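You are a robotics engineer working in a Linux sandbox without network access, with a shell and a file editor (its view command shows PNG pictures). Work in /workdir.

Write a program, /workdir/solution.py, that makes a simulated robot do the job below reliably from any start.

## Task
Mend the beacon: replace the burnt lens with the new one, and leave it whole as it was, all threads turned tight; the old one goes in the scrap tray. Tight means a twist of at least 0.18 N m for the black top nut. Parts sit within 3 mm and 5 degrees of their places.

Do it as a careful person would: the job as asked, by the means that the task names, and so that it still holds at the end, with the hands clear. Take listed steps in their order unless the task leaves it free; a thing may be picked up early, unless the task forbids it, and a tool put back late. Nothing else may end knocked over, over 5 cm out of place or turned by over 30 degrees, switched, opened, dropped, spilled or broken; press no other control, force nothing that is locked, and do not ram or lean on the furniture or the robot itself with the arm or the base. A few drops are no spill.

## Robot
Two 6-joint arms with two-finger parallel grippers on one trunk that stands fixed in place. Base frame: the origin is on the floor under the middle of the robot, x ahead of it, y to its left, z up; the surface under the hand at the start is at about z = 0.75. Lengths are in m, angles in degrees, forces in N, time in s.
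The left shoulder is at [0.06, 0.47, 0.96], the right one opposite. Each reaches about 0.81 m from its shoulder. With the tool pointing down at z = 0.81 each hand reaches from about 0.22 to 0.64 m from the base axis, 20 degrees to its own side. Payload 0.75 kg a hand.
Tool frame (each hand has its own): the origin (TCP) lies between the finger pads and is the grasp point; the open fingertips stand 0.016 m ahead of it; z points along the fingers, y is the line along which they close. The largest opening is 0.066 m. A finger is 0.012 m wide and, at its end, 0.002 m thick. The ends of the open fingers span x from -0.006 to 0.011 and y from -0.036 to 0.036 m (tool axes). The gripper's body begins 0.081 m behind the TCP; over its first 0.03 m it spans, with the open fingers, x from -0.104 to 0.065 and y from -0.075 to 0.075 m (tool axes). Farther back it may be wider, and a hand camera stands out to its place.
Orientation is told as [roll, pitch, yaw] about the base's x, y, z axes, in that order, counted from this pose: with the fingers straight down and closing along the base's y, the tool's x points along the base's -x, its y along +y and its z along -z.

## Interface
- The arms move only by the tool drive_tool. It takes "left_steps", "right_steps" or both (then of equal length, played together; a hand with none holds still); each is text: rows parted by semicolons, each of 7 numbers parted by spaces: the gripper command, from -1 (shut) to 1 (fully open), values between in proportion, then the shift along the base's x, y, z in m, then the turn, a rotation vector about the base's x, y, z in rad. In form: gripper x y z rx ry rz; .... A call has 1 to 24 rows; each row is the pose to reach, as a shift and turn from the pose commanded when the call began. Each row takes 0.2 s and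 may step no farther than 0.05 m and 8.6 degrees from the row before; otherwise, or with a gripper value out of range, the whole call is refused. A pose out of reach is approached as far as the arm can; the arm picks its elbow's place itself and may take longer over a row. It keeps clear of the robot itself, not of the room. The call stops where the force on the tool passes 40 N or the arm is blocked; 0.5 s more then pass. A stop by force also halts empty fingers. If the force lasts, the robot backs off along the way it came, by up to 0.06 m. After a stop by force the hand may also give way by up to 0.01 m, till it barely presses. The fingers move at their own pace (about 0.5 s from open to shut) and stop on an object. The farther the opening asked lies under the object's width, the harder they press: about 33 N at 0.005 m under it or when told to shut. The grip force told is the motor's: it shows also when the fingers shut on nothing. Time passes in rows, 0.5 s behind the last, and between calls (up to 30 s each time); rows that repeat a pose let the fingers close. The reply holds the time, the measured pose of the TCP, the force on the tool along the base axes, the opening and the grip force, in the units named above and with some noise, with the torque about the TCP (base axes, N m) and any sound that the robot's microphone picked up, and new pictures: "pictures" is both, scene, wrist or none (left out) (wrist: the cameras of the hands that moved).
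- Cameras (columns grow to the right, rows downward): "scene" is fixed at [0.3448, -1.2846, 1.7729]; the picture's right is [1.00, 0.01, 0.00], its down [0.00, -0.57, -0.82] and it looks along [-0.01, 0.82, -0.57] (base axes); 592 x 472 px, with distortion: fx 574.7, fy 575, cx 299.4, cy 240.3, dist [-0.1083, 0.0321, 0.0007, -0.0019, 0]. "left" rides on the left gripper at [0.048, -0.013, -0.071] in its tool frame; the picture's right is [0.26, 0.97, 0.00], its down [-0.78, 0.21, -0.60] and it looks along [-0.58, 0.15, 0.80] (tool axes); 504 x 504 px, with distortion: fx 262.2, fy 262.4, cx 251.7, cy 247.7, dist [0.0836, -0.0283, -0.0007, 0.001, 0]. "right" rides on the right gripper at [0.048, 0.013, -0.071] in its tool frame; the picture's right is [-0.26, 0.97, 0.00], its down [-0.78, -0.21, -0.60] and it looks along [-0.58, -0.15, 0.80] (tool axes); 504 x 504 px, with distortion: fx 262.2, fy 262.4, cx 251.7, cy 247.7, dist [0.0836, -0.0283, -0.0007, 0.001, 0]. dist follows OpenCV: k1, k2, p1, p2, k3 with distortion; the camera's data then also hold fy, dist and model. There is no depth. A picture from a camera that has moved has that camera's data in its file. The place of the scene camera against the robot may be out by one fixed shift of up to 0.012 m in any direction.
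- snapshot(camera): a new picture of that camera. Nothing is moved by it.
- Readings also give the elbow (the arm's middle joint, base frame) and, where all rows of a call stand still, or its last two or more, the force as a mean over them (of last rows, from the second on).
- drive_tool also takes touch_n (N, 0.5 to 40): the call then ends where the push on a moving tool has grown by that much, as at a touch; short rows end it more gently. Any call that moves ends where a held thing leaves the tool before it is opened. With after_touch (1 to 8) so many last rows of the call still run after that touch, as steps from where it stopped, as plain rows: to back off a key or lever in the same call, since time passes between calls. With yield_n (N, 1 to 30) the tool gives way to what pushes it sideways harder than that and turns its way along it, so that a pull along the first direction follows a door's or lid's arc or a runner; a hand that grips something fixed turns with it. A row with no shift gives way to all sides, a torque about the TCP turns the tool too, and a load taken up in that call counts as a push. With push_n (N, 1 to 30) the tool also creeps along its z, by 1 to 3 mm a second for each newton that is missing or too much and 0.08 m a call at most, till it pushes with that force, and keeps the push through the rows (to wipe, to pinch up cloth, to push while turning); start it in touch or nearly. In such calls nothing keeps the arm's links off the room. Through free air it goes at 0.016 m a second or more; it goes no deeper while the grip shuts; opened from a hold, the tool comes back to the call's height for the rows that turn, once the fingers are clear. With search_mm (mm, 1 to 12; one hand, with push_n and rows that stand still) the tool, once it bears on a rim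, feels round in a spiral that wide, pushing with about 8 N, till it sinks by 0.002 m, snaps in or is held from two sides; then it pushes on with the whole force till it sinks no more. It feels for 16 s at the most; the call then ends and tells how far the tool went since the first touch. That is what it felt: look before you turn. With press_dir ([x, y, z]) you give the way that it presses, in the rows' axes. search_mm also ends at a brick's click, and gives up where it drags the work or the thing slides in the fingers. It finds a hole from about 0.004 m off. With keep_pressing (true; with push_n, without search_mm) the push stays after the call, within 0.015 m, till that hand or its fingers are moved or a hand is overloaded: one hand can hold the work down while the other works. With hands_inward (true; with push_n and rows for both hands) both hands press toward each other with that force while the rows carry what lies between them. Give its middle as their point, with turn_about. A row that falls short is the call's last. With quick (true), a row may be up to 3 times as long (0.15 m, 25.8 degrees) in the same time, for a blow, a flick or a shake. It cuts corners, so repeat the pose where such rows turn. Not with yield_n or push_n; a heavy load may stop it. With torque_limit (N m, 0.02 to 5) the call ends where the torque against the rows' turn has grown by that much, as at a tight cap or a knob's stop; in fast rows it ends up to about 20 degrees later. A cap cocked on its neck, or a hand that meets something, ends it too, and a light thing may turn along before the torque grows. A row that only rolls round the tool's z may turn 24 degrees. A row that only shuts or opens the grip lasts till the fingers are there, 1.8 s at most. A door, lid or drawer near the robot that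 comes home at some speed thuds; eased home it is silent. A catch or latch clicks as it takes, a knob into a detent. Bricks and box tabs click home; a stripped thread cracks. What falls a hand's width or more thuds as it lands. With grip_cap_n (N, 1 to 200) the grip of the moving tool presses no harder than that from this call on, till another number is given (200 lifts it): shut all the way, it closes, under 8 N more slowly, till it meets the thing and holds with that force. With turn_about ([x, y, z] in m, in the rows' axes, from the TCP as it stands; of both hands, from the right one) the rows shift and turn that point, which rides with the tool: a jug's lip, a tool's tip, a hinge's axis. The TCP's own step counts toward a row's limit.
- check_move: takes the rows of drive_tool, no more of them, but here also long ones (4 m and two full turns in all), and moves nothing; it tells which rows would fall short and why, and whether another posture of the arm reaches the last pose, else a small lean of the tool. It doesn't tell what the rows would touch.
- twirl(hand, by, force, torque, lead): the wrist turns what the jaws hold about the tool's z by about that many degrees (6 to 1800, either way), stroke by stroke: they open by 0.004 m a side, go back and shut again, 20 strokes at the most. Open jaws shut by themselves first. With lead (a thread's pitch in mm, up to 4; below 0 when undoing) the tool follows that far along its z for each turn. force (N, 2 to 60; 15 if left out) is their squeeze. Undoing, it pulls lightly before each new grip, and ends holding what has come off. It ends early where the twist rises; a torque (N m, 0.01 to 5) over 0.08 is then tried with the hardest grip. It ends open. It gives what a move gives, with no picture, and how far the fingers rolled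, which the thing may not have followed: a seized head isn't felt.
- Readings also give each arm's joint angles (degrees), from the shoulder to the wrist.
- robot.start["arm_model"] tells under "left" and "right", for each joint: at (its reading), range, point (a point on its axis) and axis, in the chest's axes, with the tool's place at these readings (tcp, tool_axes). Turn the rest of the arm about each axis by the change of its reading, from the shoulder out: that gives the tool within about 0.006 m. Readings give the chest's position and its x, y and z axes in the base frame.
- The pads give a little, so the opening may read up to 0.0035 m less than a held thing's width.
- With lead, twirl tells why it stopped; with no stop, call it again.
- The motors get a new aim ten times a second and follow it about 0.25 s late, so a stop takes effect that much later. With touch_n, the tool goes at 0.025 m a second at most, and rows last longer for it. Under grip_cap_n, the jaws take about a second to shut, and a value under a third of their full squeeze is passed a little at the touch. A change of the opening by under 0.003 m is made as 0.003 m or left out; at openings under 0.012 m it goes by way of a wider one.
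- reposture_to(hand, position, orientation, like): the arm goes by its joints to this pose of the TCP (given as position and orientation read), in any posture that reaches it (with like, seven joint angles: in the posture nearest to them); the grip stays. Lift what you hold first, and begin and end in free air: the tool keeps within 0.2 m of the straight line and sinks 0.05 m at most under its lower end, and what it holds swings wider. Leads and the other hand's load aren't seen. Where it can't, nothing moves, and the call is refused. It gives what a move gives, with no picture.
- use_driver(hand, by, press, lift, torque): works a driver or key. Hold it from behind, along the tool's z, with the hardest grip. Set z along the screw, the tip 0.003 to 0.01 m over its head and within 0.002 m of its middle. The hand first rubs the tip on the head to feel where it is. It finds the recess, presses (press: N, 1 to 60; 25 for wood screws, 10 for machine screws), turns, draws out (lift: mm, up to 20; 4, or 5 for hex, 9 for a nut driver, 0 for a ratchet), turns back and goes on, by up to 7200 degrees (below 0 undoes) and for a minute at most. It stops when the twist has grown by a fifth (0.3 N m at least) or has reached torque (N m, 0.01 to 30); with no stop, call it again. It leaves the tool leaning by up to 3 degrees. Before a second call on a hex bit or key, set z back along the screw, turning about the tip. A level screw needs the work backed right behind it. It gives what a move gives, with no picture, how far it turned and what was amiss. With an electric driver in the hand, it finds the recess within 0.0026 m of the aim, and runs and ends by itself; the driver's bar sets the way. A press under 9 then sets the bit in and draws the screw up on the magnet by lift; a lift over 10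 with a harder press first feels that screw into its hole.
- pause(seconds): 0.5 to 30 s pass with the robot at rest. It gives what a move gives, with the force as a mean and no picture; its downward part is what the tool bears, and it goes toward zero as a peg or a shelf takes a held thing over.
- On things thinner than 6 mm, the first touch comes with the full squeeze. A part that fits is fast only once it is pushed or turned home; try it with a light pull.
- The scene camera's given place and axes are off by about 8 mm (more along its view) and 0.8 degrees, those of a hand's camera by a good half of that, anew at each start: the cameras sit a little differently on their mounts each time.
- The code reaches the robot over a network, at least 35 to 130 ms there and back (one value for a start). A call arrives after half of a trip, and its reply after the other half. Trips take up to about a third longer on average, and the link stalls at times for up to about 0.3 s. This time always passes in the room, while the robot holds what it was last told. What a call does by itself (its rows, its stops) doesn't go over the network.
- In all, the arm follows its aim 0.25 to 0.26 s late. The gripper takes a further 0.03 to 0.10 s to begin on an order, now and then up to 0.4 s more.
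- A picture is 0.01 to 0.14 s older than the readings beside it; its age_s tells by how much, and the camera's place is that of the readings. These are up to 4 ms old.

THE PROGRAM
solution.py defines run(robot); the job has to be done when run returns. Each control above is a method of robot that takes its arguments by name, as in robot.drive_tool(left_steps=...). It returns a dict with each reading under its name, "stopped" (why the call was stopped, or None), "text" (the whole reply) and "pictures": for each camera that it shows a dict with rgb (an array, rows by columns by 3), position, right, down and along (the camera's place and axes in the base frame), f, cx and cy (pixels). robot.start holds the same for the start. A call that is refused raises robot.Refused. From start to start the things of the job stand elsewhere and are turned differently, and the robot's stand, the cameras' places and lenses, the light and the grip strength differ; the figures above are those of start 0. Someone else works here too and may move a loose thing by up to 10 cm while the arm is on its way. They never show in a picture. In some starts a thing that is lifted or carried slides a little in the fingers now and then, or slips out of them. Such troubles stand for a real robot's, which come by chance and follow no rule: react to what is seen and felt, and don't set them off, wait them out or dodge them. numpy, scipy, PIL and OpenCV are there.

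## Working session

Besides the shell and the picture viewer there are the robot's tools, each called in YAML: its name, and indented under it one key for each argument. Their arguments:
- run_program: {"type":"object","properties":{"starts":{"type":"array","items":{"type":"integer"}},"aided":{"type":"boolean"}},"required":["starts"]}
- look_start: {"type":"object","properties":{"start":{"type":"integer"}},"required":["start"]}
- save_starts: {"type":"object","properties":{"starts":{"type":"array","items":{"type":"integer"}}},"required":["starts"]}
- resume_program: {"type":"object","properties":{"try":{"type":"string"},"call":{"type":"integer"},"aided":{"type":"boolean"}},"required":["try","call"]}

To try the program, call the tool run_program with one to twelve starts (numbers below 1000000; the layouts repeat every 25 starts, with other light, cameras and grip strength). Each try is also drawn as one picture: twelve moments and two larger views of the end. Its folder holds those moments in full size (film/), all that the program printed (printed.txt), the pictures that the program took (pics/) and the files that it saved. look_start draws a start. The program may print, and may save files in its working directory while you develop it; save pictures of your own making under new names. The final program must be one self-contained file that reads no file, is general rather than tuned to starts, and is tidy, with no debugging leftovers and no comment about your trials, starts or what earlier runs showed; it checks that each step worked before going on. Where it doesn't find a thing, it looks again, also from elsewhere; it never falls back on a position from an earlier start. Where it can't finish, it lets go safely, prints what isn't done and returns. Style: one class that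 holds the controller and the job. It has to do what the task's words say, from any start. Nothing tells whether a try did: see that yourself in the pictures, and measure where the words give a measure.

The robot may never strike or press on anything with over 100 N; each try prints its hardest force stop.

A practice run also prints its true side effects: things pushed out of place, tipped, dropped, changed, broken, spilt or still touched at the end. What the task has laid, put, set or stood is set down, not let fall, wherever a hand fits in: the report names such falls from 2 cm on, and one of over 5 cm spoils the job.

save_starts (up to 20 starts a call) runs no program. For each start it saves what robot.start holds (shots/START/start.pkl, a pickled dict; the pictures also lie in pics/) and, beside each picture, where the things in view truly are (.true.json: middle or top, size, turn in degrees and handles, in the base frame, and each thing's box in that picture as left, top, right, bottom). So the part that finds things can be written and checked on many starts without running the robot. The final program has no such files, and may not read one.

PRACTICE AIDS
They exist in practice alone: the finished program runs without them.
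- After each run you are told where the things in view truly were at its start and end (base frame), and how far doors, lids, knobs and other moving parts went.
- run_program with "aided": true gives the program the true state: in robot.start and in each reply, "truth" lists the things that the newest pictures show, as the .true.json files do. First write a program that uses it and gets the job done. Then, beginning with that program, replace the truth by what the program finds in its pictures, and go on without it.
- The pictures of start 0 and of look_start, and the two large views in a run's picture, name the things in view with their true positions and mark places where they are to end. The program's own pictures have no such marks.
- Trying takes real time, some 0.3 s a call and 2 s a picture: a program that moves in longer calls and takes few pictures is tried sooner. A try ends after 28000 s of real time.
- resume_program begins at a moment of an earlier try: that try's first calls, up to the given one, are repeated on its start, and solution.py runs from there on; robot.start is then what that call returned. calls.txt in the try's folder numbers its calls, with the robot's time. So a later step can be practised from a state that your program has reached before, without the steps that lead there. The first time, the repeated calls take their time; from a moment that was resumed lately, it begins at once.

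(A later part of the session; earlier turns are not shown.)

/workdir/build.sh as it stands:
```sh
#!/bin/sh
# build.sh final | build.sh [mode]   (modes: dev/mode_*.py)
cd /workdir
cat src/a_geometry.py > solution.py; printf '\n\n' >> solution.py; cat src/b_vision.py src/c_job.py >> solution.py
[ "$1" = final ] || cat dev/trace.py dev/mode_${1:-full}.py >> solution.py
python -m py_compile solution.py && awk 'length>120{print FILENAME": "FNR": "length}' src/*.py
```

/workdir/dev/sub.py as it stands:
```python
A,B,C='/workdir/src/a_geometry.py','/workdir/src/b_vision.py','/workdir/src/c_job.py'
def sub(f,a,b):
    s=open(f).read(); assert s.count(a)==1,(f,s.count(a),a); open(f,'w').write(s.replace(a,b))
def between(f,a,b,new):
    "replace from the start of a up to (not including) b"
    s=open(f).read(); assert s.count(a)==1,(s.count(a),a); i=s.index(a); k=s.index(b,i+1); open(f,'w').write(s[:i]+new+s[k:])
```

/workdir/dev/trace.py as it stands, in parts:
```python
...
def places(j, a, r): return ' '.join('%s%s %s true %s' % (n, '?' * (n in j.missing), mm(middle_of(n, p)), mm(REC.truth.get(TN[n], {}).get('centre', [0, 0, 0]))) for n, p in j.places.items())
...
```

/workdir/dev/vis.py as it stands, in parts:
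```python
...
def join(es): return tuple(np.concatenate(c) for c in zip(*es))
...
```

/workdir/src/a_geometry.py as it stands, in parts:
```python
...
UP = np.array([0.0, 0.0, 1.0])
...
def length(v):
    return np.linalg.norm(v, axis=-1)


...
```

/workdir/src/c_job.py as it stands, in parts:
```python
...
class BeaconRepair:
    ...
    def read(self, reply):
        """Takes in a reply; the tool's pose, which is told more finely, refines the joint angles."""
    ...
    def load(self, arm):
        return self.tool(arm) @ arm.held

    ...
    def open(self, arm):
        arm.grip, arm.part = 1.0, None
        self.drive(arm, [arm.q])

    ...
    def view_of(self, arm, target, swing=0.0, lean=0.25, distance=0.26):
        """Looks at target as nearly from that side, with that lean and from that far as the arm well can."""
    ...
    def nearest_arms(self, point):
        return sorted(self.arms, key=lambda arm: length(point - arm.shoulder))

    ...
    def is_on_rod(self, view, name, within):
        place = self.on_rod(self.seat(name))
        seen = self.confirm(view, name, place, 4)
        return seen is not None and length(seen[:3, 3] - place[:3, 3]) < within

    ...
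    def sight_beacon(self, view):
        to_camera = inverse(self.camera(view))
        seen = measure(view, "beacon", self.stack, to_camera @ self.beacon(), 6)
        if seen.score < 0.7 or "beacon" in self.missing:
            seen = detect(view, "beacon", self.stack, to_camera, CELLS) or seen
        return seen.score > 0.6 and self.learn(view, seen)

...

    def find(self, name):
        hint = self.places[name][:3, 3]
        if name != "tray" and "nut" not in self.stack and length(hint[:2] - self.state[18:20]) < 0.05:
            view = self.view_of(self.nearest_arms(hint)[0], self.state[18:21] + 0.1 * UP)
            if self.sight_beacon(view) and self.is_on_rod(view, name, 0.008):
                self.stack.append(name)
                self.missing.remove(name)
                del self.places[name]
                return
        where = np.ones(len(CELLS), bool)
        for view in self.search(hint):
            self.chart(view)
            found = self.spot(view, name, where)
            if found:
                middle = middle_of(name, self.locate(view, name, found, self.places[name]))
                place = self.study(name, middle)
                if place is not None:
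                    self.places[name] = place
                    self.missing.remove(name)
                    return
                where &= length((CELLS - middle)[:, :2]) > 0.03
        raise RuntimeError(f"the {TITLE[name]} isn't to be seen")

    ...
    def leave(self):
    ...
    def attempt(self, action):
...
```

```bash
cd /workdir && for r in 273 263 237; do echo == $r; awk '/ check\(\)/{f=1} f' runs/033_start$r/dev.txt | grep "straighten\|carry_b\|shut(\|lower(\|END\|check(\|learn" | sed -e 's/learn(pic[0-9]*, )//' | cut -c1-170 | awk '{k=($0 ~ /-> True B/)} !(k && p) {print} {p=k}'; done; grep -n -B8 -A3 "slipped" runs/033_start263/dev.txt | grep -v "pic\|learn" | cut -c1-200 | head -30
```

```text
== 273
 472   686  check()
 474   691    -> True B [472.6 127.0 749.9] yaw -30.2 true [468.0 125.0 750.0] -121.0 tilt 0
 477   698  straighten()
 477   698   carry_beacon([], [], 0.3274)
 480   706      -> True B [471.4 127.1 749.9] yaw -30.5 true [468.0 125.0 750.0] -121.0 tilt 0
 490   717    shut(left, beacon, 200) -> True tcp-B [  1.9  -2.0 154.8] w 47.2 Fz 0.2 M 0.07
 496   726    lower(left, 0.7500) -> 0.0015 tcp-B [  1.8   0.4 156.3] w 47.2 Fz -13.9 M 0.02 foot-B [-3.5  4.6  1.6] tilt [ 1.1 -1.1]
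 502   738    -> True B [469.3 130.6 748.0] yaw -11.3 true [465.0 129.0 750.0] -102.0 tilt 0
 515   772  check()
 518   782    -> True B [467.3 130.3 749.8] yaw -12.0 true [465.0 129.0 750.0] -102.0 tilt 0
 522   792  END mishaps {"the burnt lens isn't where it was": 1} corner [295.0 400.0] [] cpu 42
== 263
 486   793  check()
 488   798    -> True B [299.3   9.5 749.8] yaw 22.6 true [298.0  14.0 750.0] -67.0 tilt 0
 491   804  straighten()
 491   804   carry_beacon([], [], 0.1607)
 494   812      -> True B [299.3   9.9 749.8] yaw 22.5 true [298.0  14.0 750.0] -67.0 tilt 0
 505   825    shut(left, beacon, 200) -> True tcp-B [ -0.4  -1.0 156.9] w 48.4 Fz 0.4 M 0.02
 509   834    lower(left, 0.7500) -> 0.0000 tcp-B [  1.0  -0.9 157.1] w 48.4 Fz -14.8 M 0.02 foot-B [-0.1  3.5  0.2] tilt [ 0.5 -1.2]
 514   842    -> True B [301.3  10.6 749.1] yaw 31.9 true [299.0  16.0 750.0] -58.0 tilt 0
 527   878  check()
 530   887    -> True B [299.0  11.5 749.8] yaw 31.8 true [299.0  16.0 750.0] -58.0 tilt 0
 534   897  END mishaps {'the red lens slipped out of the fingers': 1, "the red lens isn't to be seen": 1} corner [200.0 350.0] [] cpu 60
== 237
 492   840  check()
 494   844    -> True B [385.5 180.7 749.6] yaw -3.0 true [387.0 182.0 750.0] -94.0 tilt 0
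 497   851  straighten()
 497   851   carry_beacon([], [], 0.1737)
 500   859      -> True B [383.9 181.2 749.5] yaw -3.2 true [387.0 182.0 750.0] -94.0 tilt 0
 503   864    shut(left, beacon, 200) -> True tcp-B [  1.2  -1.7 148.1] w 47.8 Fz 4.2 M 0.06
 507   872    lower(left, 0.7500) -> -0.0001 tcp-B [  2.9  -3.1 148.5] w 47.6 Fz -12.8 M -0.01 foot-B [ 1.2 -1.6  0.4] tilt [ 0.1 -0.0]
 513   883    -> True B [387.9 178.1 747.6] yaw 7.2 true [389.0 179.0 750.0] -83.0 tilt 0
 526   918  check()
 529   927    -> True B [386.4 176.4 749.5] yaw 7.0 true [389.0 179.0 750.0] -83.0 tilt 0
 533   938  END mishaps {"the new lens isn't where it was": 1} corner [200.0 400.0] [] cpu 64
175- 161   281    travel(left, [303  12 933] h-68 l10) -> None miss [-0.0  1.4 -0.1  0.6  0.3 -0.0]
176- 162   284    reach(left, [306   4 879] h-68 l10, 0.0080, touch_n=15) -> None miss [0.6 0.4 1.5 0.1 0.2 0.3]
177- 168   289    aim(left, [2.0 0.0 9.0], [306.1   4.0 869.8]) -> None tcp-B [ -0.5  -0.7 124.2] w 65.9 Fz 0.0 M -0.01
178- 169   290    shut(left, red, 25) -> True tcp-B [ -0.6  -1.2 124.2] w 48.4 Fz 2.1 M -0.01
179- 170   292    rise(left, 0.0150, 0.0060) -> None tcp-B [ -0.9  -1.0 136.9] w 48.4 Fz -2.1 M -0.05 foot-B [ -0.4   0.2 112.7] tilt [ 0.2 -0.1]
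180- 171   295       > {} stopped in row 12 (left hand): the held thing left the tool; the commanded pose is now the measured one
181: 172   296    !!! rise RuntimeError('the red lens slipped out of the fingers') 
182- 172   296  recover()
183- 175   299  find(red)
184- 176   301   travel(left, [ 283   79 1018] h-62 l14) -> None miss [ 0.4  2.2 -1.0  0.5  0.3 -0.2]
--
528- 531   890   travel(left, [ 210  330 1070] h-57 l6) -> None miss [ 1.6 -0.1 -2.4  0.3  0.5  0.0]
529- 532   894   travel(right, [ 309 -209  912] h49 l14) -> None miss [-1.3  0.1  0.6 -0.2 -0.1  0.3]
532- 533   894  leave()
533- 534   897   travel(right, [ 210 -330 1070] h57 l6) -> None miss [ 1.2  0.4 -1.2 -0.6  0.2  0.3]
534: 534   897  END mishaps {'the red lens slipped out of the fingers': 1, "the red lens isn't to be seen": 1} corner [200.0 350.0] [] cpu 60
```

View /workdir/runs/033_start263/film.png

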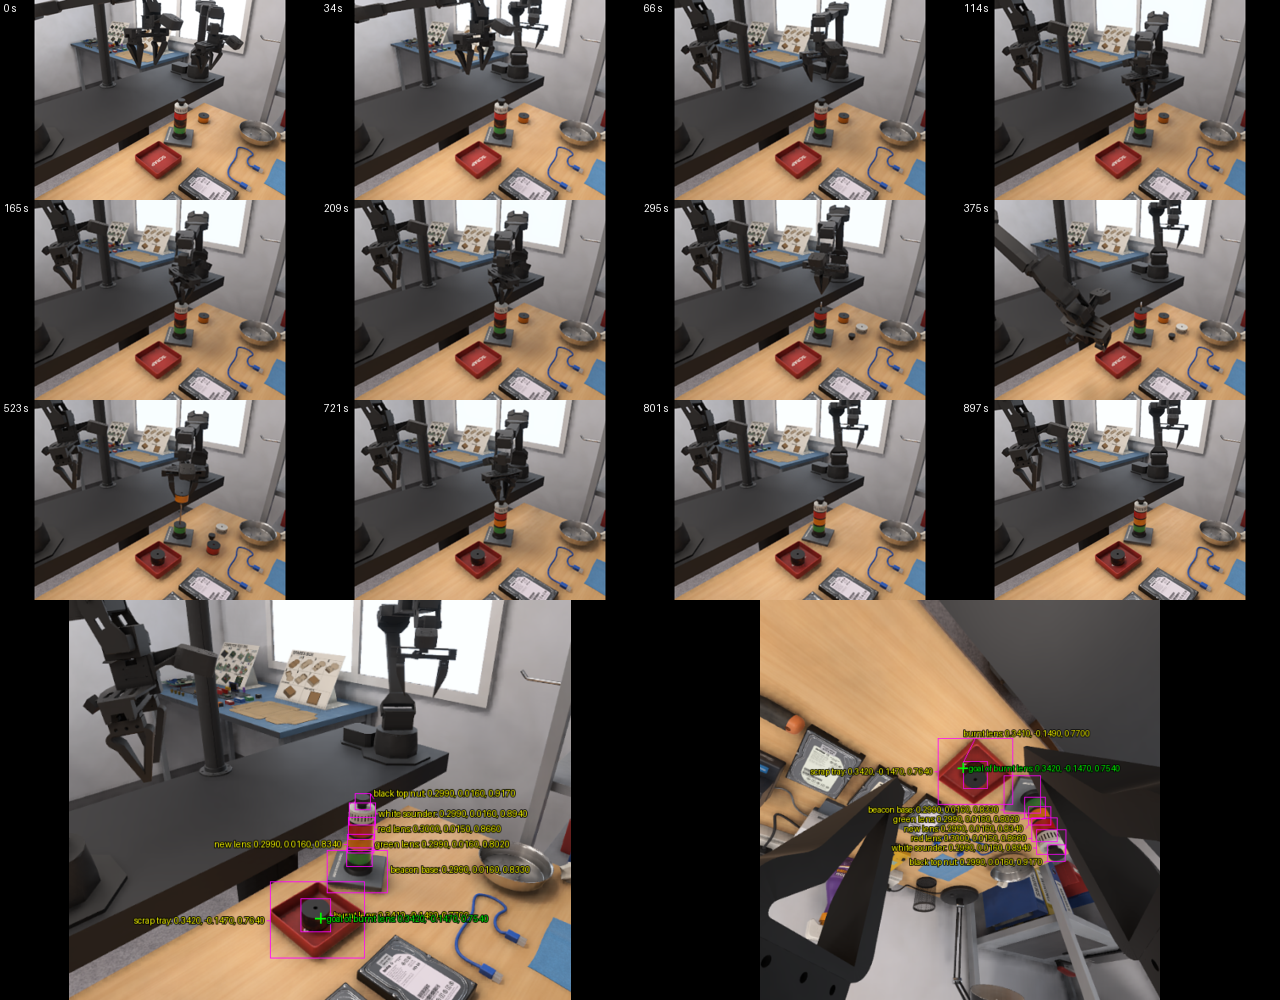

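```bash
cd /workdir && sed -n 181,240p runs/033_start263/dev.txt | cut -c1-200; python3 - <<'E'
import pickle
C=pickle.load(open('/workdir/runs/033_start263/calls.pkl','rb'))
for i in range(170,215):
    for t in C[i][2].get('truth',[]):
        if t['name']=='red lens': print(i+1,t['centre'],t['tilt'],end=' | ')
E
```

```text
 172   296    !!! rise RuntimeError('the red lens slipped out of the fingers') 
 172   296  recover()
 175   299  find(red)
 176   301   travel(left, [ 283   79 1018] h-62 l14) -> None miss [ 0.4  2.2 -1.0  0.5  0.3 -0.2]
 177   301   . pic 177 beacon score 0.69 share 1.00 like 0.83 moved [ 0.2 -1.4 -0.3 -1.3  0.1 -0.0]
 177   301   . pic 177 detect beacon merit 0.59 score 0.71 [306.2   5.2 799.3] tilt 4
 177   301   learn(pic177, ) -> False B [306.1   4.0 749.8] yaw 31.6 true [306.0   9.0 750.0] -59.0 tilt 0
 178   304   travel(left, [269 107 968] h-62 l14) -> None miss [-0.6 -0.6 -1.0  0.1  0.2 -0.4]
 180   310   travel(left, [197   6 968] h7 l14) -> None miss [-0.6  0.4 -0.8  0.0 -0.1 -0.0]
 183   320   travel(left, [389  77 968] h-131 l14) -> None miss [ 0.4  0.6  0.0  0.1 -0.1  0.3]
 186   327   travel(left, [ 210  330 1070] h-57 l6) -> None miss [ 0.2 -1.5 -0.2  0.2  0.1 -0.7]
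 187   330   travel(right, [276 -86 958] h62 l14) -> None miss [-0.4 -0.3 -2.0 -0.2 -0.0  0.3]
 189   334   travel(right, [ 253 -163 1015] h90 l11) -> None miss [ 0.3  0.2 -0.8 -0.3  0.1  0.2]
 191   339   travel(right, [ 259  -68 1015] h30 l11) -> None miss [-0.4  0.1 -0.7 -0.1 -0.1  0.2]
 192   339   . pic 192 detect dish merit 0.50 score 0.86 [585.5 255.5 736.2] tilt 3
 193   345   travel(right, [ 433 -222  950] h52 l34) -> None miss [-0.5 -0.4 -1.9  0.0  0.0  0.1]
 195   349   travel(right, [ 405 -313 1015] h27 l11) -> None miss [-0.7 -0.9 -1.8 -0.2  0.2 -0.2]
 197   354   travel(right, [ 334 -364 1015] h85 l11) -> None miss [ 0.1 -0.2 -1.0 -0.2  0.1 -0.1]
 198   354   . pic 198 detect dish merit 0.49 score 0.56 [309.6 -27.8 746.9] tilt 14
 199   359   travel(right, [ 210 -330 1070] h57 l6) -> None miss [-0.2  0.4 -1.9 -0.5  0.4  0.1]
 200   362   travel(left, [ 254  176 1026] h-90 l11) -> None miss [-0.1  0.8 -1.8  0.1  0.2  0.1]
 201   362   . pic 201 detect red merit 0.49 score 0.82 [ 305.0 -194.6  757.9] tilt 95
 202   365   travel(left, [ 210  330 1070] h-57 l6) -> None miss [ 0.6 -1.7 -2.5  0.2  0.3  0.1]
 203   369   travel(right, [ 275 -243  879] h49 l23) -> None miss [ 0.5 -1.0 -0.5  0.1 -0.0 -0.0]
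 205   375   travel(right, [ 329 -244  879] h101 l23) -> None miss [-0.6 -2.4 -0.7 -0.2  0.1 -0.0]
 208   384   travel(right, [ 267 -200  889] h-2 l11) -> None miss [-0.2 -0.2  0.3 -0.1  0.2  0.2]
 210   390   travel(right, [ 210 -330 1070] h57 l6) -> None miss [ 1.2  0.4 -2.2 -0.1  0.4 -0.2]
 211   394   travel(left, [ 247   75 1026] h-30 l11) -> None miss [-0.7  0.1 -1.0  0.0  0.2  0.0]
 213   399   travel(left, [452 200 995] h-52 l23) -> None miss [ 0.5  0.4 -1.8  0.2  0.2  0.1]
 214   399   . pic 214 detect dish merit 0.72 score 1.00 [540.8 229.6 773.3] tilt 0
 215   403   travel(left, [ 378  285 1026] h-9 l11) -> None miss [-0.6 -1.0 -1.8  0.1  0.3  0.2]
 216   403   . pic 216 detect dish merit 0.86 score 0.95 [541.5 230.0 773.0] tilt 1
 218   411   travel(left, [276 421 995] h-68 l23) -> None miss [ 0.6  1.1 -2.1 -0.0  0.5  0.1]
 219   411   . pic 219 detect dish merit 0.66 score 0.81 [555.4 219.6 759.9] tilt 2
 219   411   !!! find RuntimeError("the red lens isn't to be seen") 
 219   411  recover()
 221   414  find(red)
 223   420   travel(left, [ 283   79 1018] h-62 l14) -> None miss [-0.4  1.0 -1.2  0.2 -0.1 -0.0]
 224   420   . pic 224 beacon score 0.67 share 1.00 like 0.90 moved [ 0.2 -1.2 -0.1 -1.4  0.3  0.1]
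 224   420   . pic 224 detect beacon merit 0.61 score 0.68 [306.5   4.2 799.7] tilt 1
 224   420   learn(pic224, ) -> True B [306.6   3.7 749.8] yaw 31.7 true [306.0   9.0 750.0] -59.0 tilt 0
 224   420   . pic 224 red score 0.89 share 1.00 like 0.74 moved [ 0.5 -1.0 -0.7 -1.1 -0.4  0.0]
 224   420   is_on_rod(pic224, red, 0.0080) -> True 
 224   420  find ends -> None new [307.5 180.8 764.7] true [304.0 188.0 766.0] tray [ 340.1 -153.8  764.0] true [ 342.0 -147.0  764.0] nut [407.0  92.2 761.5] true [407.0  97.0 761.0] sounder [409.3 1
 224   420  shift(red, to_tray=False, park=True)
 224   420   pick(left, red, [307   4 850] h-0 l0, [307   3 879] h-68 l10)
 224   420    face_beacon(left, [307   3 879] h-68 l10)
 225   424     travel(left, [292  40 971] h-68 l10) -> None miss [ 0.3 -0.5 -1.0  0.2 -0.1 -0.1]
 226   424     . pic 226 beacon score 0.93 share 1.00 like 0.90 moved [-0.3  0.5  0.0 -0.1  0.0 -0.3]
 226   424     learn(pic226, ) -> True B [306.2   4.1 749.8] yaw 31.4 true [306.0   9.0 750.0] -59.0 tilt 0
 227   425    travel(left, [303  12 933] h-68 l10) -> None miss [ 0.2  1.6 -0.5  0.1 -0.1  0.3]
 228   428    reach(left, [306   4 879] h-68 l10, 0.0080, touch_n=15) -> None miss [-0.2  0.6 -1.3  0.1  0.4 -0.3]
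 230   430    aim(left, [2.0 0.0 9.0], [306.2   4.1 869.8]) -> None tcp-B [ -0.1  -0.0 126.5] w 65.5 Fz 0.1 M -0.01
 231   431    shut(left, red, 25) -> True tcp-B [ -0.5  -0.4 126.4] w 47.6 Fz 1.6 M -0.02
 232   433    rise(left, 0.0150, 0.0060) -> None tcp-B [ -0.7  -0.6 139.5] w 47.6 Fz -2.3 M 0.01 foot-B [ -0.3  -0.1 113.1] tilt [0.0 0.0]
 233   436    rise(left, 0.0749, 0.0100) -> None tcp-B [ -0.7  -1.5 215.3] w 47.6 Fz -2.2 M -0.04 foot-B [ -0.3  -1.1 188.9] tilt [0.0 0.2]
 234   436    . pic 234 red score 0.97 share 0.83 like 0.87 moved [-0.3 -0.4  0.0 -0.8 -0.2 -0.3]
 234   436   set_down(left, [], [], 0)
 235   439    travel(left, [450  30 831] h-45 l9) -> None miss [ 0.8  0.3  1.2 -0.1 -0.3  0.3]
 236   439    . pic 236 red score 0.97 share 0.83 like 0.96 moved [ 0.1 -0.0 -0.1  0.1 -0.0  0.0]
171 [0.306, 0.009, 0.866] 0 | 172 [0.306, 0.009, 0.866] 0 | 173 [0.306, 0.009, 0.866] 0 | 174 [0.306, 0.009, 0.866] 0 | 175 [0.306, 0.009, 0.866] 0 | 176 [0.306, 0.009, 0.866] 0 | 177 [0.306, 0.009, 0.866] 0 | 178 [0.306, 0.009, 0.866] 0 | 179 [0.306, 0.009, 0.866] 0 | 180 [0.306, 0.009, 0.866] 0 | 181 [0.306, 0.009, 0.866] 0 | 182 [0.306, 0.009, 0.866] 0 | 183 [0.306, 0.009, 0.866] 0 | 184 [0.306, 0.009, 0.866] 0 | 185 [0.306, 0.009, 0.866] 0 | 186 [0.306, 0.009, 0.866] 0 | 187 [0.306, 0.009, 0.866] 0 | 188 [0.306, 0.009, 0.866] 0 | 189 [0.306, 0.009, 0.866] 0 | 190 [0.306, 0.009, 0.866] 0 | 191 [0.306, 0.009, 0.866] 0 | 192 [0.306, 0.009, 0.866] 0 | 193 [0.306, 0.009, 0.866] 0 | 194 [0.306, 0.009, 0.866] 0 | 195 [0.306, 0.009, 0.866] 0 | 196 [0.306, 0.009, 0.866] 0 | 197 [0.306, 0.009, 0.866] 0 | 198 [0.306, 0.009, 0.866] 0 | 199 [0.306, 0.009, 0.866] 0 | 200 [0.306, 0.009, 0.866] 0 | 201 [0.306, 0.009, 0.866] 0 | 202 [0.306, 0.009, 0.866] 0 | 203 [0.306, 0.009, 0.866]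 0 | 204 [0.306, 0.009, 0.866] 0 | 205 [0.306, 0.009, 0.866] 0 | 206 [0.306, 0.009, 0.866] 0 | 207 [0.306, 0.009, 0.866] 0 | 208 [0.306, 0.009, 0.866] 0 | 209 [0.306, 0.009, 0.866] 0 | 210 [0.306, 0.009, 0.866] 0 | 211 [0.306, 0.009, 0.866] 0 | 212 [0.306, 0.009, 0.866] 0 | 213 [0.306, 0.009, 0.866] 0 | 214 [0.306, 0.009, 0.866] 0 | 215 [0.306, 0.009, 0.866] 0 | 
```

```bash
cd /workdir && python3 - <<'E'
exec(open('dev/sub.py').read())
sub(C,'''    def find(self, name):
        hint = self.places[name][:3, 3]
        if name != "tray" and "nut" not in self.stack and length(hint[:2] - self.state[18:20]) < 0.05:
            view = self.view_of(self.nearest_arms(hint)[0], self.state[18:21] + 0.1 * UP)
            if self.sight_beacon(view) and self.is_on_rod(view, name, 0.008):
                self.stack.append(name)
                self.missing.remove(name)
                del self.places[name]
                return
''','''    def fell_onto_rod(self, name):
        for swing in (0, 0.7):
            view = self.view_of(self.nearest_arms(self.state[18:21])[0], self.state[18:21] + 0.1 * UP, swing)
            self.sight_beacon(view)
            if self.is_on_rod(view, name, 0.008):
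                return True
        return False

    def find(self, name):
        hint = self.places[name][:3, 3]
        near_rod = name != "tray" and "nut" not in self.stack and length(hint[:2] - self.state[18:20]) < 0.05
        if near_rod and self.fell_onto_rod(name):
            self.stack.append(name)
            self.missing.remove(name)
            del self.places[name]
            return
''')
E
cat > dev/mode_rod.py <<'E'
_shift = BeaconRepair.shift
OUT = []
def probe(j, name):
    on = name in j.stack
    if on: j.stack.pop()
    try: got = j.fell_onto_rod(name)
    finally:
        if on: j.stack.append(name)
    OUT.append('%s %s %s' % (name, 'on' if on else 'off', 'ok' if got == on else 'WRONG'))
def shift(j, name, **k):
    if name in j.stack: probe(j, name)
    _shift(j, name, **k)
    if name not in j.stack and "nut" not in j.stack or name == 'new' and name in j.stack: probe(j, name)
    if name == 'burnt' and 'new' not in j.stack and not any(o.startswith('new') for o in OUT): probe(j, 'new')
BeaconRepair.shift = shift
def MODE(j):
    for _ in range(40):
        j.attempt(j.step)
        if 'new' in j.stack: break
    j.leave(); print('; '.join(OUT))
E
./build.sh rod; sed -n '/def view_of/,/def nearest_arms/p;/def confirm/,/def study(/p' src/c_job.py
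```

```text
    def view_of(self, arm, target, swing=0.0, lean=0.25, distance=0.26):
        """Looks at target as nearly from that side, with that lean and from that far as the arm well can."""
        swings, leans, distances = grid(swing + np.arange(-1.2, 1.3, 0.3), lean + np.arange(-0.2, 0.7, 0.2),
                                        distance + np.arange(-0.06, 0.2, 0.06)).T
        R = tool_rotation(self.azimuth(arm, target) + swings, leans)
        T = pose(R, target - R @ arm.mount[:3, 3] - distances[:, None] * (R @ GAZE))
        cost = self.rate(arm, T) + 2 * (swings - swing) ** 2 + 2 * abs(leans - lean) + 10 * abs(distances - distance)
        if cost.min() < BARRED:
            self.travel(arm, T[cost.argmin()])
        return self.look(arm)

    def nearest_arms(self, point):
    def confirm(self, view, name, place, span):
        """The pose of a thing that shows within span pixels of where it is expected, or None."""
        seen = measure(view, name, self.stack, inverse(self.camera(view)) @ place, span)
        if seen.score > 0.6 and likeness(view, name, self.stack, seen.T[None])[0] > 0.45:
            return self.locate(view, name, seen, place)
        return None

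    def study(self, name, middle):
```

run_program:
  starts: [263,7,6,15,23]

```text
start 263: the program ran to its end; ended at 1644 s after 780 calls; force stops 0; side effects: none; picture: runs/034_start263/film.png
truly, at the start (base frame, m): beacon base middle [0.307, 0.008, 0.833], turned -58.0 degrees; green lens middle [0.307, 0.008, 0.802], turned -58.0 degrees; new lens middle [0.304, 0.188, 0.766], turned -84.0 degrees; red lens middle [0.307, 0.008, 0.866], turned -58.0 degrees; white sounder middle [0.307, 0.008, 0.894], turned -58.0 degrees; black top nut middle [0.307, 0.008, 0.917], turned -58.0 degrees; burnt lens middle [0.307, 0.008, 0.834], turned -58.0 degrees; col scrap top [0.342, -0.147, 0.754], turned -91.0 degrees; case screw middle [0.522, 0.223, 0.768], turned 10.0 degrees; scrap tray middle [0.342, -0.147, 0.764], turned -91.0 degrees; steel parts dish middle [0.54, 0.235, 0.771], turned -90.0 degrees; case screw middle [0.56, 0.217, 0.768], turned 125.0 degrees; patch lead middle [0.552, 0.059, 0.753]; case screw middle [0.55, 0.255, 0.768], turned -70.0 degrees; left patch plug middle [0.618, 0.06, 0.757], turned -90.0 degrees; hard drive middle [0.542, -0.135, 0.76], turned -88.0 degrees
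truly, at the end (base frame, m): beacon base middle [0.307, 0.008, 0.833], turned -58.0 degrees; green lens middle [0.307, 0.008, 0.802], turned -58.0 degrees; new lens middle [0.304, 0.188, 0.766], turned -84.0 degrees; red lens middle [0.307, 0.008, 0.866], turned -58.0 degrees; white sounder middle [0.307, 0.009, 0.894], turned -58.0 degrees; black top nut middle [0.438, -0.033, 0.763], turned -112.0 degrees; burnt lens middle [0.307, 0.008, 0.834], turned -58.0 degrees; col scrap top [0.342, -0.152, 0.754], turned -89.0 degrees; scrap tray middle [0.342, -0.152, 0.764], turned -89.0 degrees
truly, parts that move: label print button slides from 0 (shut) to 2 (open) mm: -0 at the start, -0 to -0 on the way, -0 at the end; dock clone button slides from 0 (shut) to 2 (open) mm: -0 at the start, -0 to -0 on the way, -0 at the end
Trouble: the fingers missed the nut.
Trouble: the fingers missed the nut.
Trouble: the fingers missed the nut.
Trouble: the fingers missed the nut.
Trouble: the fingers missed the nut.
Trouble: the fingers missed the nut.
Trouble: the fingers missed the nut.
Trouble: the fingers missed the nut.
Trouble: the fingers missed the nut.
Trouble: the fingers missed the nut.
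Trouble: the fingers missed the nut.
Trouble: the fingers missed the nut.
Trouble: the fingers missed the nut.
Trouble: the fingers missed the nut.
Trouble: the fingers missed the nut.
Trouble: the fingers missed the nut.
Trouble: the fingers missed the nut.
Trouble: the fingers missed the nut.
nut on WRONG; nut on WRONG; nut on WRONG; nut on WRONG; nut on WRONG; nut on WRONG; nut on WRONG; nut on WRONG; nut on WRONG; nut on WRONG; nut on WRONG; nut on WRONG; nut on WRONG; nut on WRONG; nut on WRONG; nut on WRONG; nut on WRONG; nut on WRONG

start 7: the program ran to its end; ended at 698 s after 413 calls; force stops 0; side effects: none; picture: runs/034_start7/film.png
truly, at the start (base frame, m): beacon base middle [0.501, -0.085, 0.833], turned -114.0 degrees; green lens middle [0.501, -0.085, 0.802], turned -114.0 degrees; new lens middle [0.508, 0.026, 0.766], turned -66.0 degrees; red lens middle [0.501, -0.085, 0.866], turned -114.0 degrees; white sounder middle [0.501, -0.085, 0.894], turned -114.0 degrees; black top nut middle [0.501, -0.085, 0.917], turned -114.0 degrees; burnt lens middle [0.501, -0.085, 0.834], turned -114.0 degrees; col scrap top [0.415, -0.324, 0.754], turned -101.0 degrees; case screw middle [0.622, 0.123, 0.768], turned 10.0 degrees; scrap tray middle [0.415, -0.324, 0.764], turned -101.0 degrees; steel parts dish middle [0.64, 0.135, 0.771], turned -90.0 degrees; patch lead middle [0.652, -0.041, 0.753]
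truly, at the end (base frame, m): beacon base middle [0.501, -0.085, 0.833], turned -114.0 degrees; green lens middle [0.501, -0.085, 0.802], turned -114.0 degrees; new lens middle [0.502, -0.085, 0.834], turned -60.0 degrees; red lens middle [0.371, -0.093, 0.766], turned -91.0 degrees; white sounder middle [0.394, -0.171, 0.762], turned -117.0 degrees; black top nut middle [0.393, -0.009, 0.761], turned 157.0 degrees; burnt lens middle [0.418, -0.323, 0.77], turned -165.0 degrees; col scrap top [0.415, -0.324, 0.754], turned -101.0 degrees; scrap tray middle [0.415, -0.324, 0.764], turned -101.0 degrees
truly, parts that move: cable tester power switch slides from 0 (shut) to 12 (open) mm: 0 at the start, 0 to 0 on the way, 0 at the end; label print button slides from 0 (shut) to 2 (open) mm: -0 at the start, -0 to -0 on the way, -0 at the end; cable test button slides from 0 (shut) to 2 (open) mm: -0 at the start, -0 to -0 on the way, -0 at the end; dock clone button slides from 0 (shut) to 2 (open) mm: -0 at the start, -0 to -0 on the way, -0 at the end
nut on ok; nut off ok; sounder on ok; sounder off ok; red on ok; red off ok; burnt on ok; burnt off ok; new off ok; new off ok; new on ok

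start 6: the program ran to its end; ended at 447 s after 265 calls; force stops 0; side effects: none; picture: runs/034_start6/film.png
truly, at the start (base frame, m): beacon base middle [0.266, -0.065, 0.833], turned -73.0 degrees; green lens middle [0.266, -0.065, 0.802], turned -73.0 degrees; new lens middle [0.24, 0.113, 0.766], turned -84.0 degrees; red lens middle [0.266, -0.065, 0.866], turned -73.0 degrees; white sounder middle [0.266, -0.065, 0.894], turned -73.0 degrees; black top nut middle [0.266, -0.065, 0.917], turned -73.0 degrees; burnt lens middle [0.266, -0.065, 0.834], turned -73.0 degrees; col scrap top [0.311, -0.254, 0.754], turned -101.0 degrees; patch lead middle [0.502, 0.009, 0.753]; scrap tray middle [0.311, -0.254, 0.764], turned -101.0 degrees; case screw middle [0.472, 0.173, 0.768], turned 10.0 degrees; hard drive middle [0.493, -0.316, 0.76], turned -91.0 degrees; hard drive middle [0.492, -0.185, 0.76], turned -88.0 degrees; case screw middle [0.51, 0.167, 0.768], turned 125.0 degrees; steel parts dish middle [0.49, 0.185, 0.771], turned -90.0 degrees; case screw middle [0.5, 0.205, 0.768], turned -70.0 degrees
truly, at the end (base frame, m): beacon base middle [0.266, -0.065, 0.833], turned -73.0 degrees; green lens middle [0.266, -0.065, 0.802], turned -73.0 degrees; new lens middle [0.266, -0.066, 0.834], turned 6.0 degrees; red lens middle [0.322, -0.394, 0.766], turned -138.0 degrees; white sounder middle [0.352, 0.046, 0.762], turned -72.0 degrees; black top nut middle [0.408, -0.057, 0.761], turned 168.0 degrees; burnt lens middle [0.313, -0.255, 0.77], turned -94.0 degrees; col scrap top [0.311, -0.254, 0.754], turned -101.0 degrees; scrap tray middle [0.311, -0.254, 0.764], turned -101.0 degrees; hard drive middle [0.493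, -0.316, 0.76], turned -91.0 degrees; case screw middle [0.472, 0.173, 0.768], turned 10.0 degrees; hard drive middle [0.492, -0.445, 0.76], turned -89.0 degrees; case screw middle [0.5, 0.205, 0.768], turned -70.0 degrees; flat screwdriver middle [0.52, 0.53, 1.295], turned -90.0 degrees; steel parts dish middle [0.49, 0.185, 0.771], turned -90.0 degrees; hard drive middle [0.492, -0.185, 0.76], turned -88.0 degrees
truly, parts that move: label print button slides from 0 (shut) to 2 (open) mm: -0 at the start, -0 to -0 on the way, -0 at the end; dock clone button slides from 0 (shut) to 2 (open) mm: -0 at the start, -0 to -0 on the way, -0 at the end; dock test button slides from 0 (shut) to 2 (open) mm: -0 at the start, -0 to -0 on the way, -0 at the end
nut on ok; nut off ok; sounder on ok; sounder off ok; red on ok; red off ok; burnt on ok; burnt off ok; new off ok; new on ok

start 15: the program ran to its end; ended at 491 s after 316 calls; force stops 0; side effects: none; picture: runs/034_start15/film.png
truly, at the start (base frame, m): beacon base middle [0.395, 0.24, 0.833], turned -117.0 degrees; green lens middle [0.395, 0.239, 0.802], turned -116.0 degrees; new lens middle [0.608, 0.184, 0.77], turned 158.0 degrees; red lens middle [0.395, 0.239, 0.866], turned -116.0 degrees; white sounder middle [0.395, 0.239, 0.894], turned -116.0 degrees; black top nut middle [0.395, 0.24, 0.917], turned -114.0 degrees; burnt lens middle [0.395, 0.239, 0.834], turned -116.0 degrees; col scrap top [0.397, 0.038, 0.754], turned -164.0 degrees; cross screwdriver middle [0.585, -0.505, 0.765], turned -86.0 degrees; usb stick middle [0.65, -0.52, 0.754], turned -80.0 degrees; hard drive middle [0.642, -0.345, 0.76], turned -89.0 degrees; dock test button middle [0.709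, -0.48, 0.777], slid to -0.0 (shut 0.0, open 0.002); dock clone button middle [0.709, -0.435, 0.777], slid to -0.0 (shut 0.0, open 0.002); dock erase button middle [0.709, -0.525, 0.777], slid to -0.0 (shut 0.0, open 0.002); memory module middle [0.59, -0.719, 0.752], turned 2.0 degrees; flat screwdriver middle [0.67, 0.63, 1.295], turned -90.0 degrees
truly, at the end (base frame, m): beacon base middle [0.395, 0.241, 0.833], turned -115.0 degrees; green lens middle [0.395, 0.24, 0.802], turned -115.0 degrees; new lens middle [0.395, 0.242, 0.834], turned 69.0 degrees; red lens middle [0.528, 0.23, 0.766], turned -93.0 degrees; white sounder middle [0.489, 0.151, 0.762], turned -137.0 degrees; black top nut middle [0.488, 0.329, 0.761], turned 144.0 degrees; burnt lens middle [0.394, 0.041, 0.77], turned -137.0 degrees; col scrap top [0.397, 0.038, 0.754], turned -164.0 degrees
truly, parts that move: dock test button slides from 0 (shut) to 2 (open) mm: -0 at the start, -0 to -0 on the way, -0 at the end; dock clone button slides from 0 (shut) to 2 (open) mm: -0 at the start, -0 to -0 on the way, -0 at the end; dock erase button slides from 0 (shut) to 2 (open) mm: -0 at the start, -0 to -0 on the way, -0 at the end
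nut on ok; nut off ok; sounder on ok; sounder off ok; red on ok; red off ok; burnt on ok; burnt off ok; new off ok; new on ok

start 23: the program ran to its end; ended at 477 s after 305 calls; force stops 0; side effects: none; picture: runs/034_start23/film.png
truly, at the start (base frame, m): beacon base middle [0.488, 0.125, 0.833], turned -102.0 degrees; green lens middle [0.488, 0.125, 0.802], turned -102.0 degrees; new lens middle [0.472, 0.218, 0.766], turned -74.0 degrees; red lens middle [0.488, 0.125, 0.866], turned -102.0 degrees; white sounder middle [0.488, 0.125, 0.894], turned -102.0 degrees; black top nut middle [0.488, 0.125, 0.917], turned -102.0 degrees; burnt lens middle [0.488, 0.125, 0.834], turned -102.0 degrees; col scrap top [0.386, -0.149, 0.754], turned -88.0 degrees; scrap tray middle [0.386, -0.149, 0.764], turned -88.0 degrees; case screw middle [0.622, 0.273, 0.768], turned 10.0 degrees; steel parts dish middle [0.64, 0.285, 0.771], turned -90.0 degrees; case screw middle [0.65, 0.305, 0.768], turned -70.0 degrees; case screw middle [0.66, 0.267, 0.768], turned 125.0 degrees
truly, at the end (base frame, m): beacon base middle [0.485, 0.124, 0.833], turned -105.0 degrees; green lens middle [0.486, 0.124, 0.802], turned -105.0 degrees; new lens middle [0.485, 0.124, 0.834], turned -30.0 degrees; red lens middle [0.367, 0.187, 0.766], turned -104.0 degrees; white sounder middle [0.368, 0.045, 0.762], turned -105.0 degrees; black top nut middle [0.428, 0.006, 0.761], turned 168.0 degrees; burnt lens middle [0.385, -0.146, 0.77], turned -172.0 degrees; col scrap top [0.386, -0.149, 0.754], turned -88.0 degrees; scrap tray middle [0.386, -0.149, 0.764], turned -88.0 degrees
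nut on ok; nut off ok; sounder on ok; sounder off ok; red on ok; red off ok; burnt on ok; burnt off ok; new off ok; burnt off ok; new on ok
```

```bash
cd /workdir && awk '/unscrew\(\)/{f=1} f' runs/034_start263/dev.txt | grep -v "learn\|pic" | cut -c1-190 | sed -n '22,75p'
```

```text
  74   150   reach(left, [306   3 933] h163 l0, 0.0050) -> None miss [-1.2 -0.2  0.0 -0.1  0.2 -0.3]
  80   154   aim(left, [0.0 0.0 9.0], [306.4   3.1 908.1]) -> None tcp-B [  0.2  -0.6 178.7] w 65.5 Fz 0.2 M 0.03
  81   156   shut(left, nut, 200) -> True tcp-B [  0.3   0.4 178.7] w 25.4 Fz 0.4 M 0.08
  82   159   wind(, 2.3562) -> None turns 2.99 tcp-B [ -0.1   0.2 179.3] w 25.4 Fz 3.1 M -0.02
  84   163   wind(, -2.3562) -> None turns 2.99 tcp-B [ -0.2   0.3 178.4] w 65.5 Fz 0.6 M 0.00
  86   164   reach(left, [306   3 934] h163 l0, 0.0050) -> None miss [-0.2 -0.3  0.7 -0.0  0.1  0.3]
  86   164   aim(left, [0.0 0.0 9.0], [306.3   3.3 908.8]) -> None tcp-B [  0.2   0.3 183.3] w 65.5 Fz -1.7 M 0.03
  87   166   shut(left, nut, 200) -> True tcp-B [ -0.2   0.1 184.2] w 25.4 Fz -0.1 M 0.03
  88   169   wind(, 2.3562) -> None turns 3.74 tcp-B [  0.2   0.4 185.1] w 25.4 Fz -0.2 M -0.06
  90   173   wind(, -2.3562) -> None turns 3.74 tcp-B [  1.3  -0.8 187.3] w 65.5 Fz 0.1 M 0.03
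  92   174   reach(left, [306   3 935] h163 l0, 0.0050) -> None miss [-0.6 -0.6  0.8 -0.1 -0.0 -0.3]
  95   177   aim(left, [0.0 0.0 9.0], [306.4   3.1 909.6]) -> None tcp-B [  0.2  -0.4 181.3] w 65.5 Fz -0.5 M 0.00
  96   178   shut(left, nut, 200) -> True tcp-B [  0.7   0.1 181.2] w 25.4 Fz 2.8 M 0.03
  97   182   wind(, 2.3562) -> None turns 4.49 tcp-B [ -0.2  -0.6 181.9] w 25.4 Fz 5.9 M -0.02
  99   186   wind(, -2.3562) -> None turns 4.49 tcp-B [ -0.1   0.2 179.1] w 65.5 Fz 0.3 M 0.00
 101   187   reach(left, [306   3 935] h163 l0, 0.0050) -> None miss [ 1.0  0.2  1.5 -0.1 -0.2  0.6]
 104   189   aim(left, [0.0 0.0 9.0], [306.3   3.1 910.3]) -> None tcp-B [  0.0   0.4 187.6] w 65.5 Fz 0.0 M -0.02
 105   191   shut(left, nut, 200) -> True tcp-B [  0.1   0.3 187.8] w 25.4 Fz -0.6 M -0.01
 106   194   wind(, 2.3562) -> None turns 5.24 tcp-B [  0.1   0.3 188.5] w 25.4 Fz -0.1 M -0.05
 108   199   wind(, -2.3562) -> None turns 5.24 tcp-B [  0.9  -0.2 189.8] w 65.5 Fz -0.3 M 0.05
 110   200   reach(left, [306   3 936] h163 l0, 0.0050) -> None miss [-0.4 -0.3 -0.8  0.1  0.1 -0.2]
 111   200   aim(left, [0.0 0.0 9.0], [306.5   3.4 911.1]) -> None tcp-B [  0.2   0.3 184.9] w 65.5 Fz 0.5 M -0.02
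 112   202   shut(left, nut, 200) -> True tcp-B [  0.5  -0.2 184.7] w 25.4 Fz 4.6 M -0.04
 113   206   wind(, 2.3562) -> None turns 5.98 tcp-B [ -0.2  -0.5 185.5] w 25.4 Fz 4.1 M -0.06
 115   210   wind(, -2.3562) -> None turns 5.98 tcp-B [ -1.0   0.4 181.5] w 65.5 Fz 0.2 M -0.03
 117   211   reach(left, [307   3 937] h163 l0, 0.0050) -> None miss [ 0.1  0.7  0.7 -0.1 -0.2  0.6]
 122   215   aim(left, [0.0 0.0 9.0], [306.5   3.3 911.8]) -> None tcp-B [  0.1  -0.0 190.2] w 65.5 Fz -0.7 M 0.04
 123   216   shut(left, nut, 200) -> True tcp-B [ -0.6   0.1 190.3] w 25.4 Fz 0.0 M 0.01
 124   220   wind(, 2.3562) -> None turns 6.73 tcp-B [  0.7  -1.8 194.7] w 25.4 Fz 0.3 M 0.01
 126   222      > {} heard: thud
 129   232  travel(left, [ 283   78 1018] h-62 l14) -> None miss [-0.9  0.4 -0.4  0.1  0.0  0.0]
 131   235  travel(left, [ 241   45 1018] h-22 l14) -> None miss [-0.9 -0.0 -0.3  0.0  0.0 -0.0]
 132   235  shift(nut, to_tray=False, park=True)
 132   235    face_beacon(left, [307   3 937] h-68 l0)
 133   240     travel(left, [307   3 975] h-68 l0) -> None miss [0.4 0.9 0.4 0.0 0.0 0.0]
 135   241    travel(left, [307   3 992] h-68 l0) -> None miss [-0.1  0.3  2.3  0.1  0.1 -0.1]
 136   245    reach(left, [307   3 937] h-68 l0, 0.0080, touch_n=15) -> None miss [-0.8 -0.1  0.2 -0.0 -0.0  0.0]
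 142   250    aim(left, [2.0 0.0 9.0], [305.9   4.7 928.1]) -> None tcp-B [  0.6   0.5 181.3] w 65.5 Fz 0.0 M 0.00
 143   253    shut(left, nut, 25) -> False tcp-B [ -0.9   1.2 182.0] w 0.0 Fz -0.8 M 0.02
 146   256  recover()
 148   258  find_beacon()
 149   262   travel(left, [ 269  106 1039] h-62 l14) -> None miss [-0.7  2.0 -3.2  0.5  0.3  0.1]
 151   265   travel(left, [273  98 974] h-62 l23) -> None miss [ 0.4 -0.6 -0.5  0.0  0.0  0.2]
 153   270   travel(left, [265  35 997] h-22 l6) -> None miss [-1.2  0.0  0.6 -0.0  0.1 -0.1]
 155   276   travel(left, [337  75 987] h-102 l14) -> None miss [ 0.4  0.2 -0.2 -0.1  0.1  0.2]
 157   281   travel(left, [ 210  330 1070] h-57 l6) -> None miss [ 0.3 -1.2 -2.0  0.3  0.5 -0.4]
 158   284   travel(right, [280 -81 966] h62 l23) -> None miss [-0.9 -1.3 -2.7 -0.3  0.1 -0.0]
 160   290   travel(right, [277 -24 984] h22 l6) -> None miss [ 0.0 -0.8 -1.1 -0.3  0.1 -0.2]
 162   296   travel(right, [334 -55 977] h103 l14) -> None miss [ 0.6 -1.5  0.7 -0.0 -0.2 -0.2]
 164   301  travel(right, [ 210 -330 1070] h57 l6) -> None miss [ 1.6  1.2  0.3 -0.2  0.3  0.0]
 165   304  travel(left, [ 284   77 1018] h-62 l14) -> None miss [-1.6  0.0 -1.3 -0.1  0.3 -0.3]
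 167   308  travel(left, [ 241   45 1018] h-22 l14) -> None miss [-0.9  0.8 -1.5  0.4  0.0 -0.2]
 168   308  shift(nut, to_tray=False, park=True)
 168   308    face_beacon(left, [307   4 937] h-0 l0)
```

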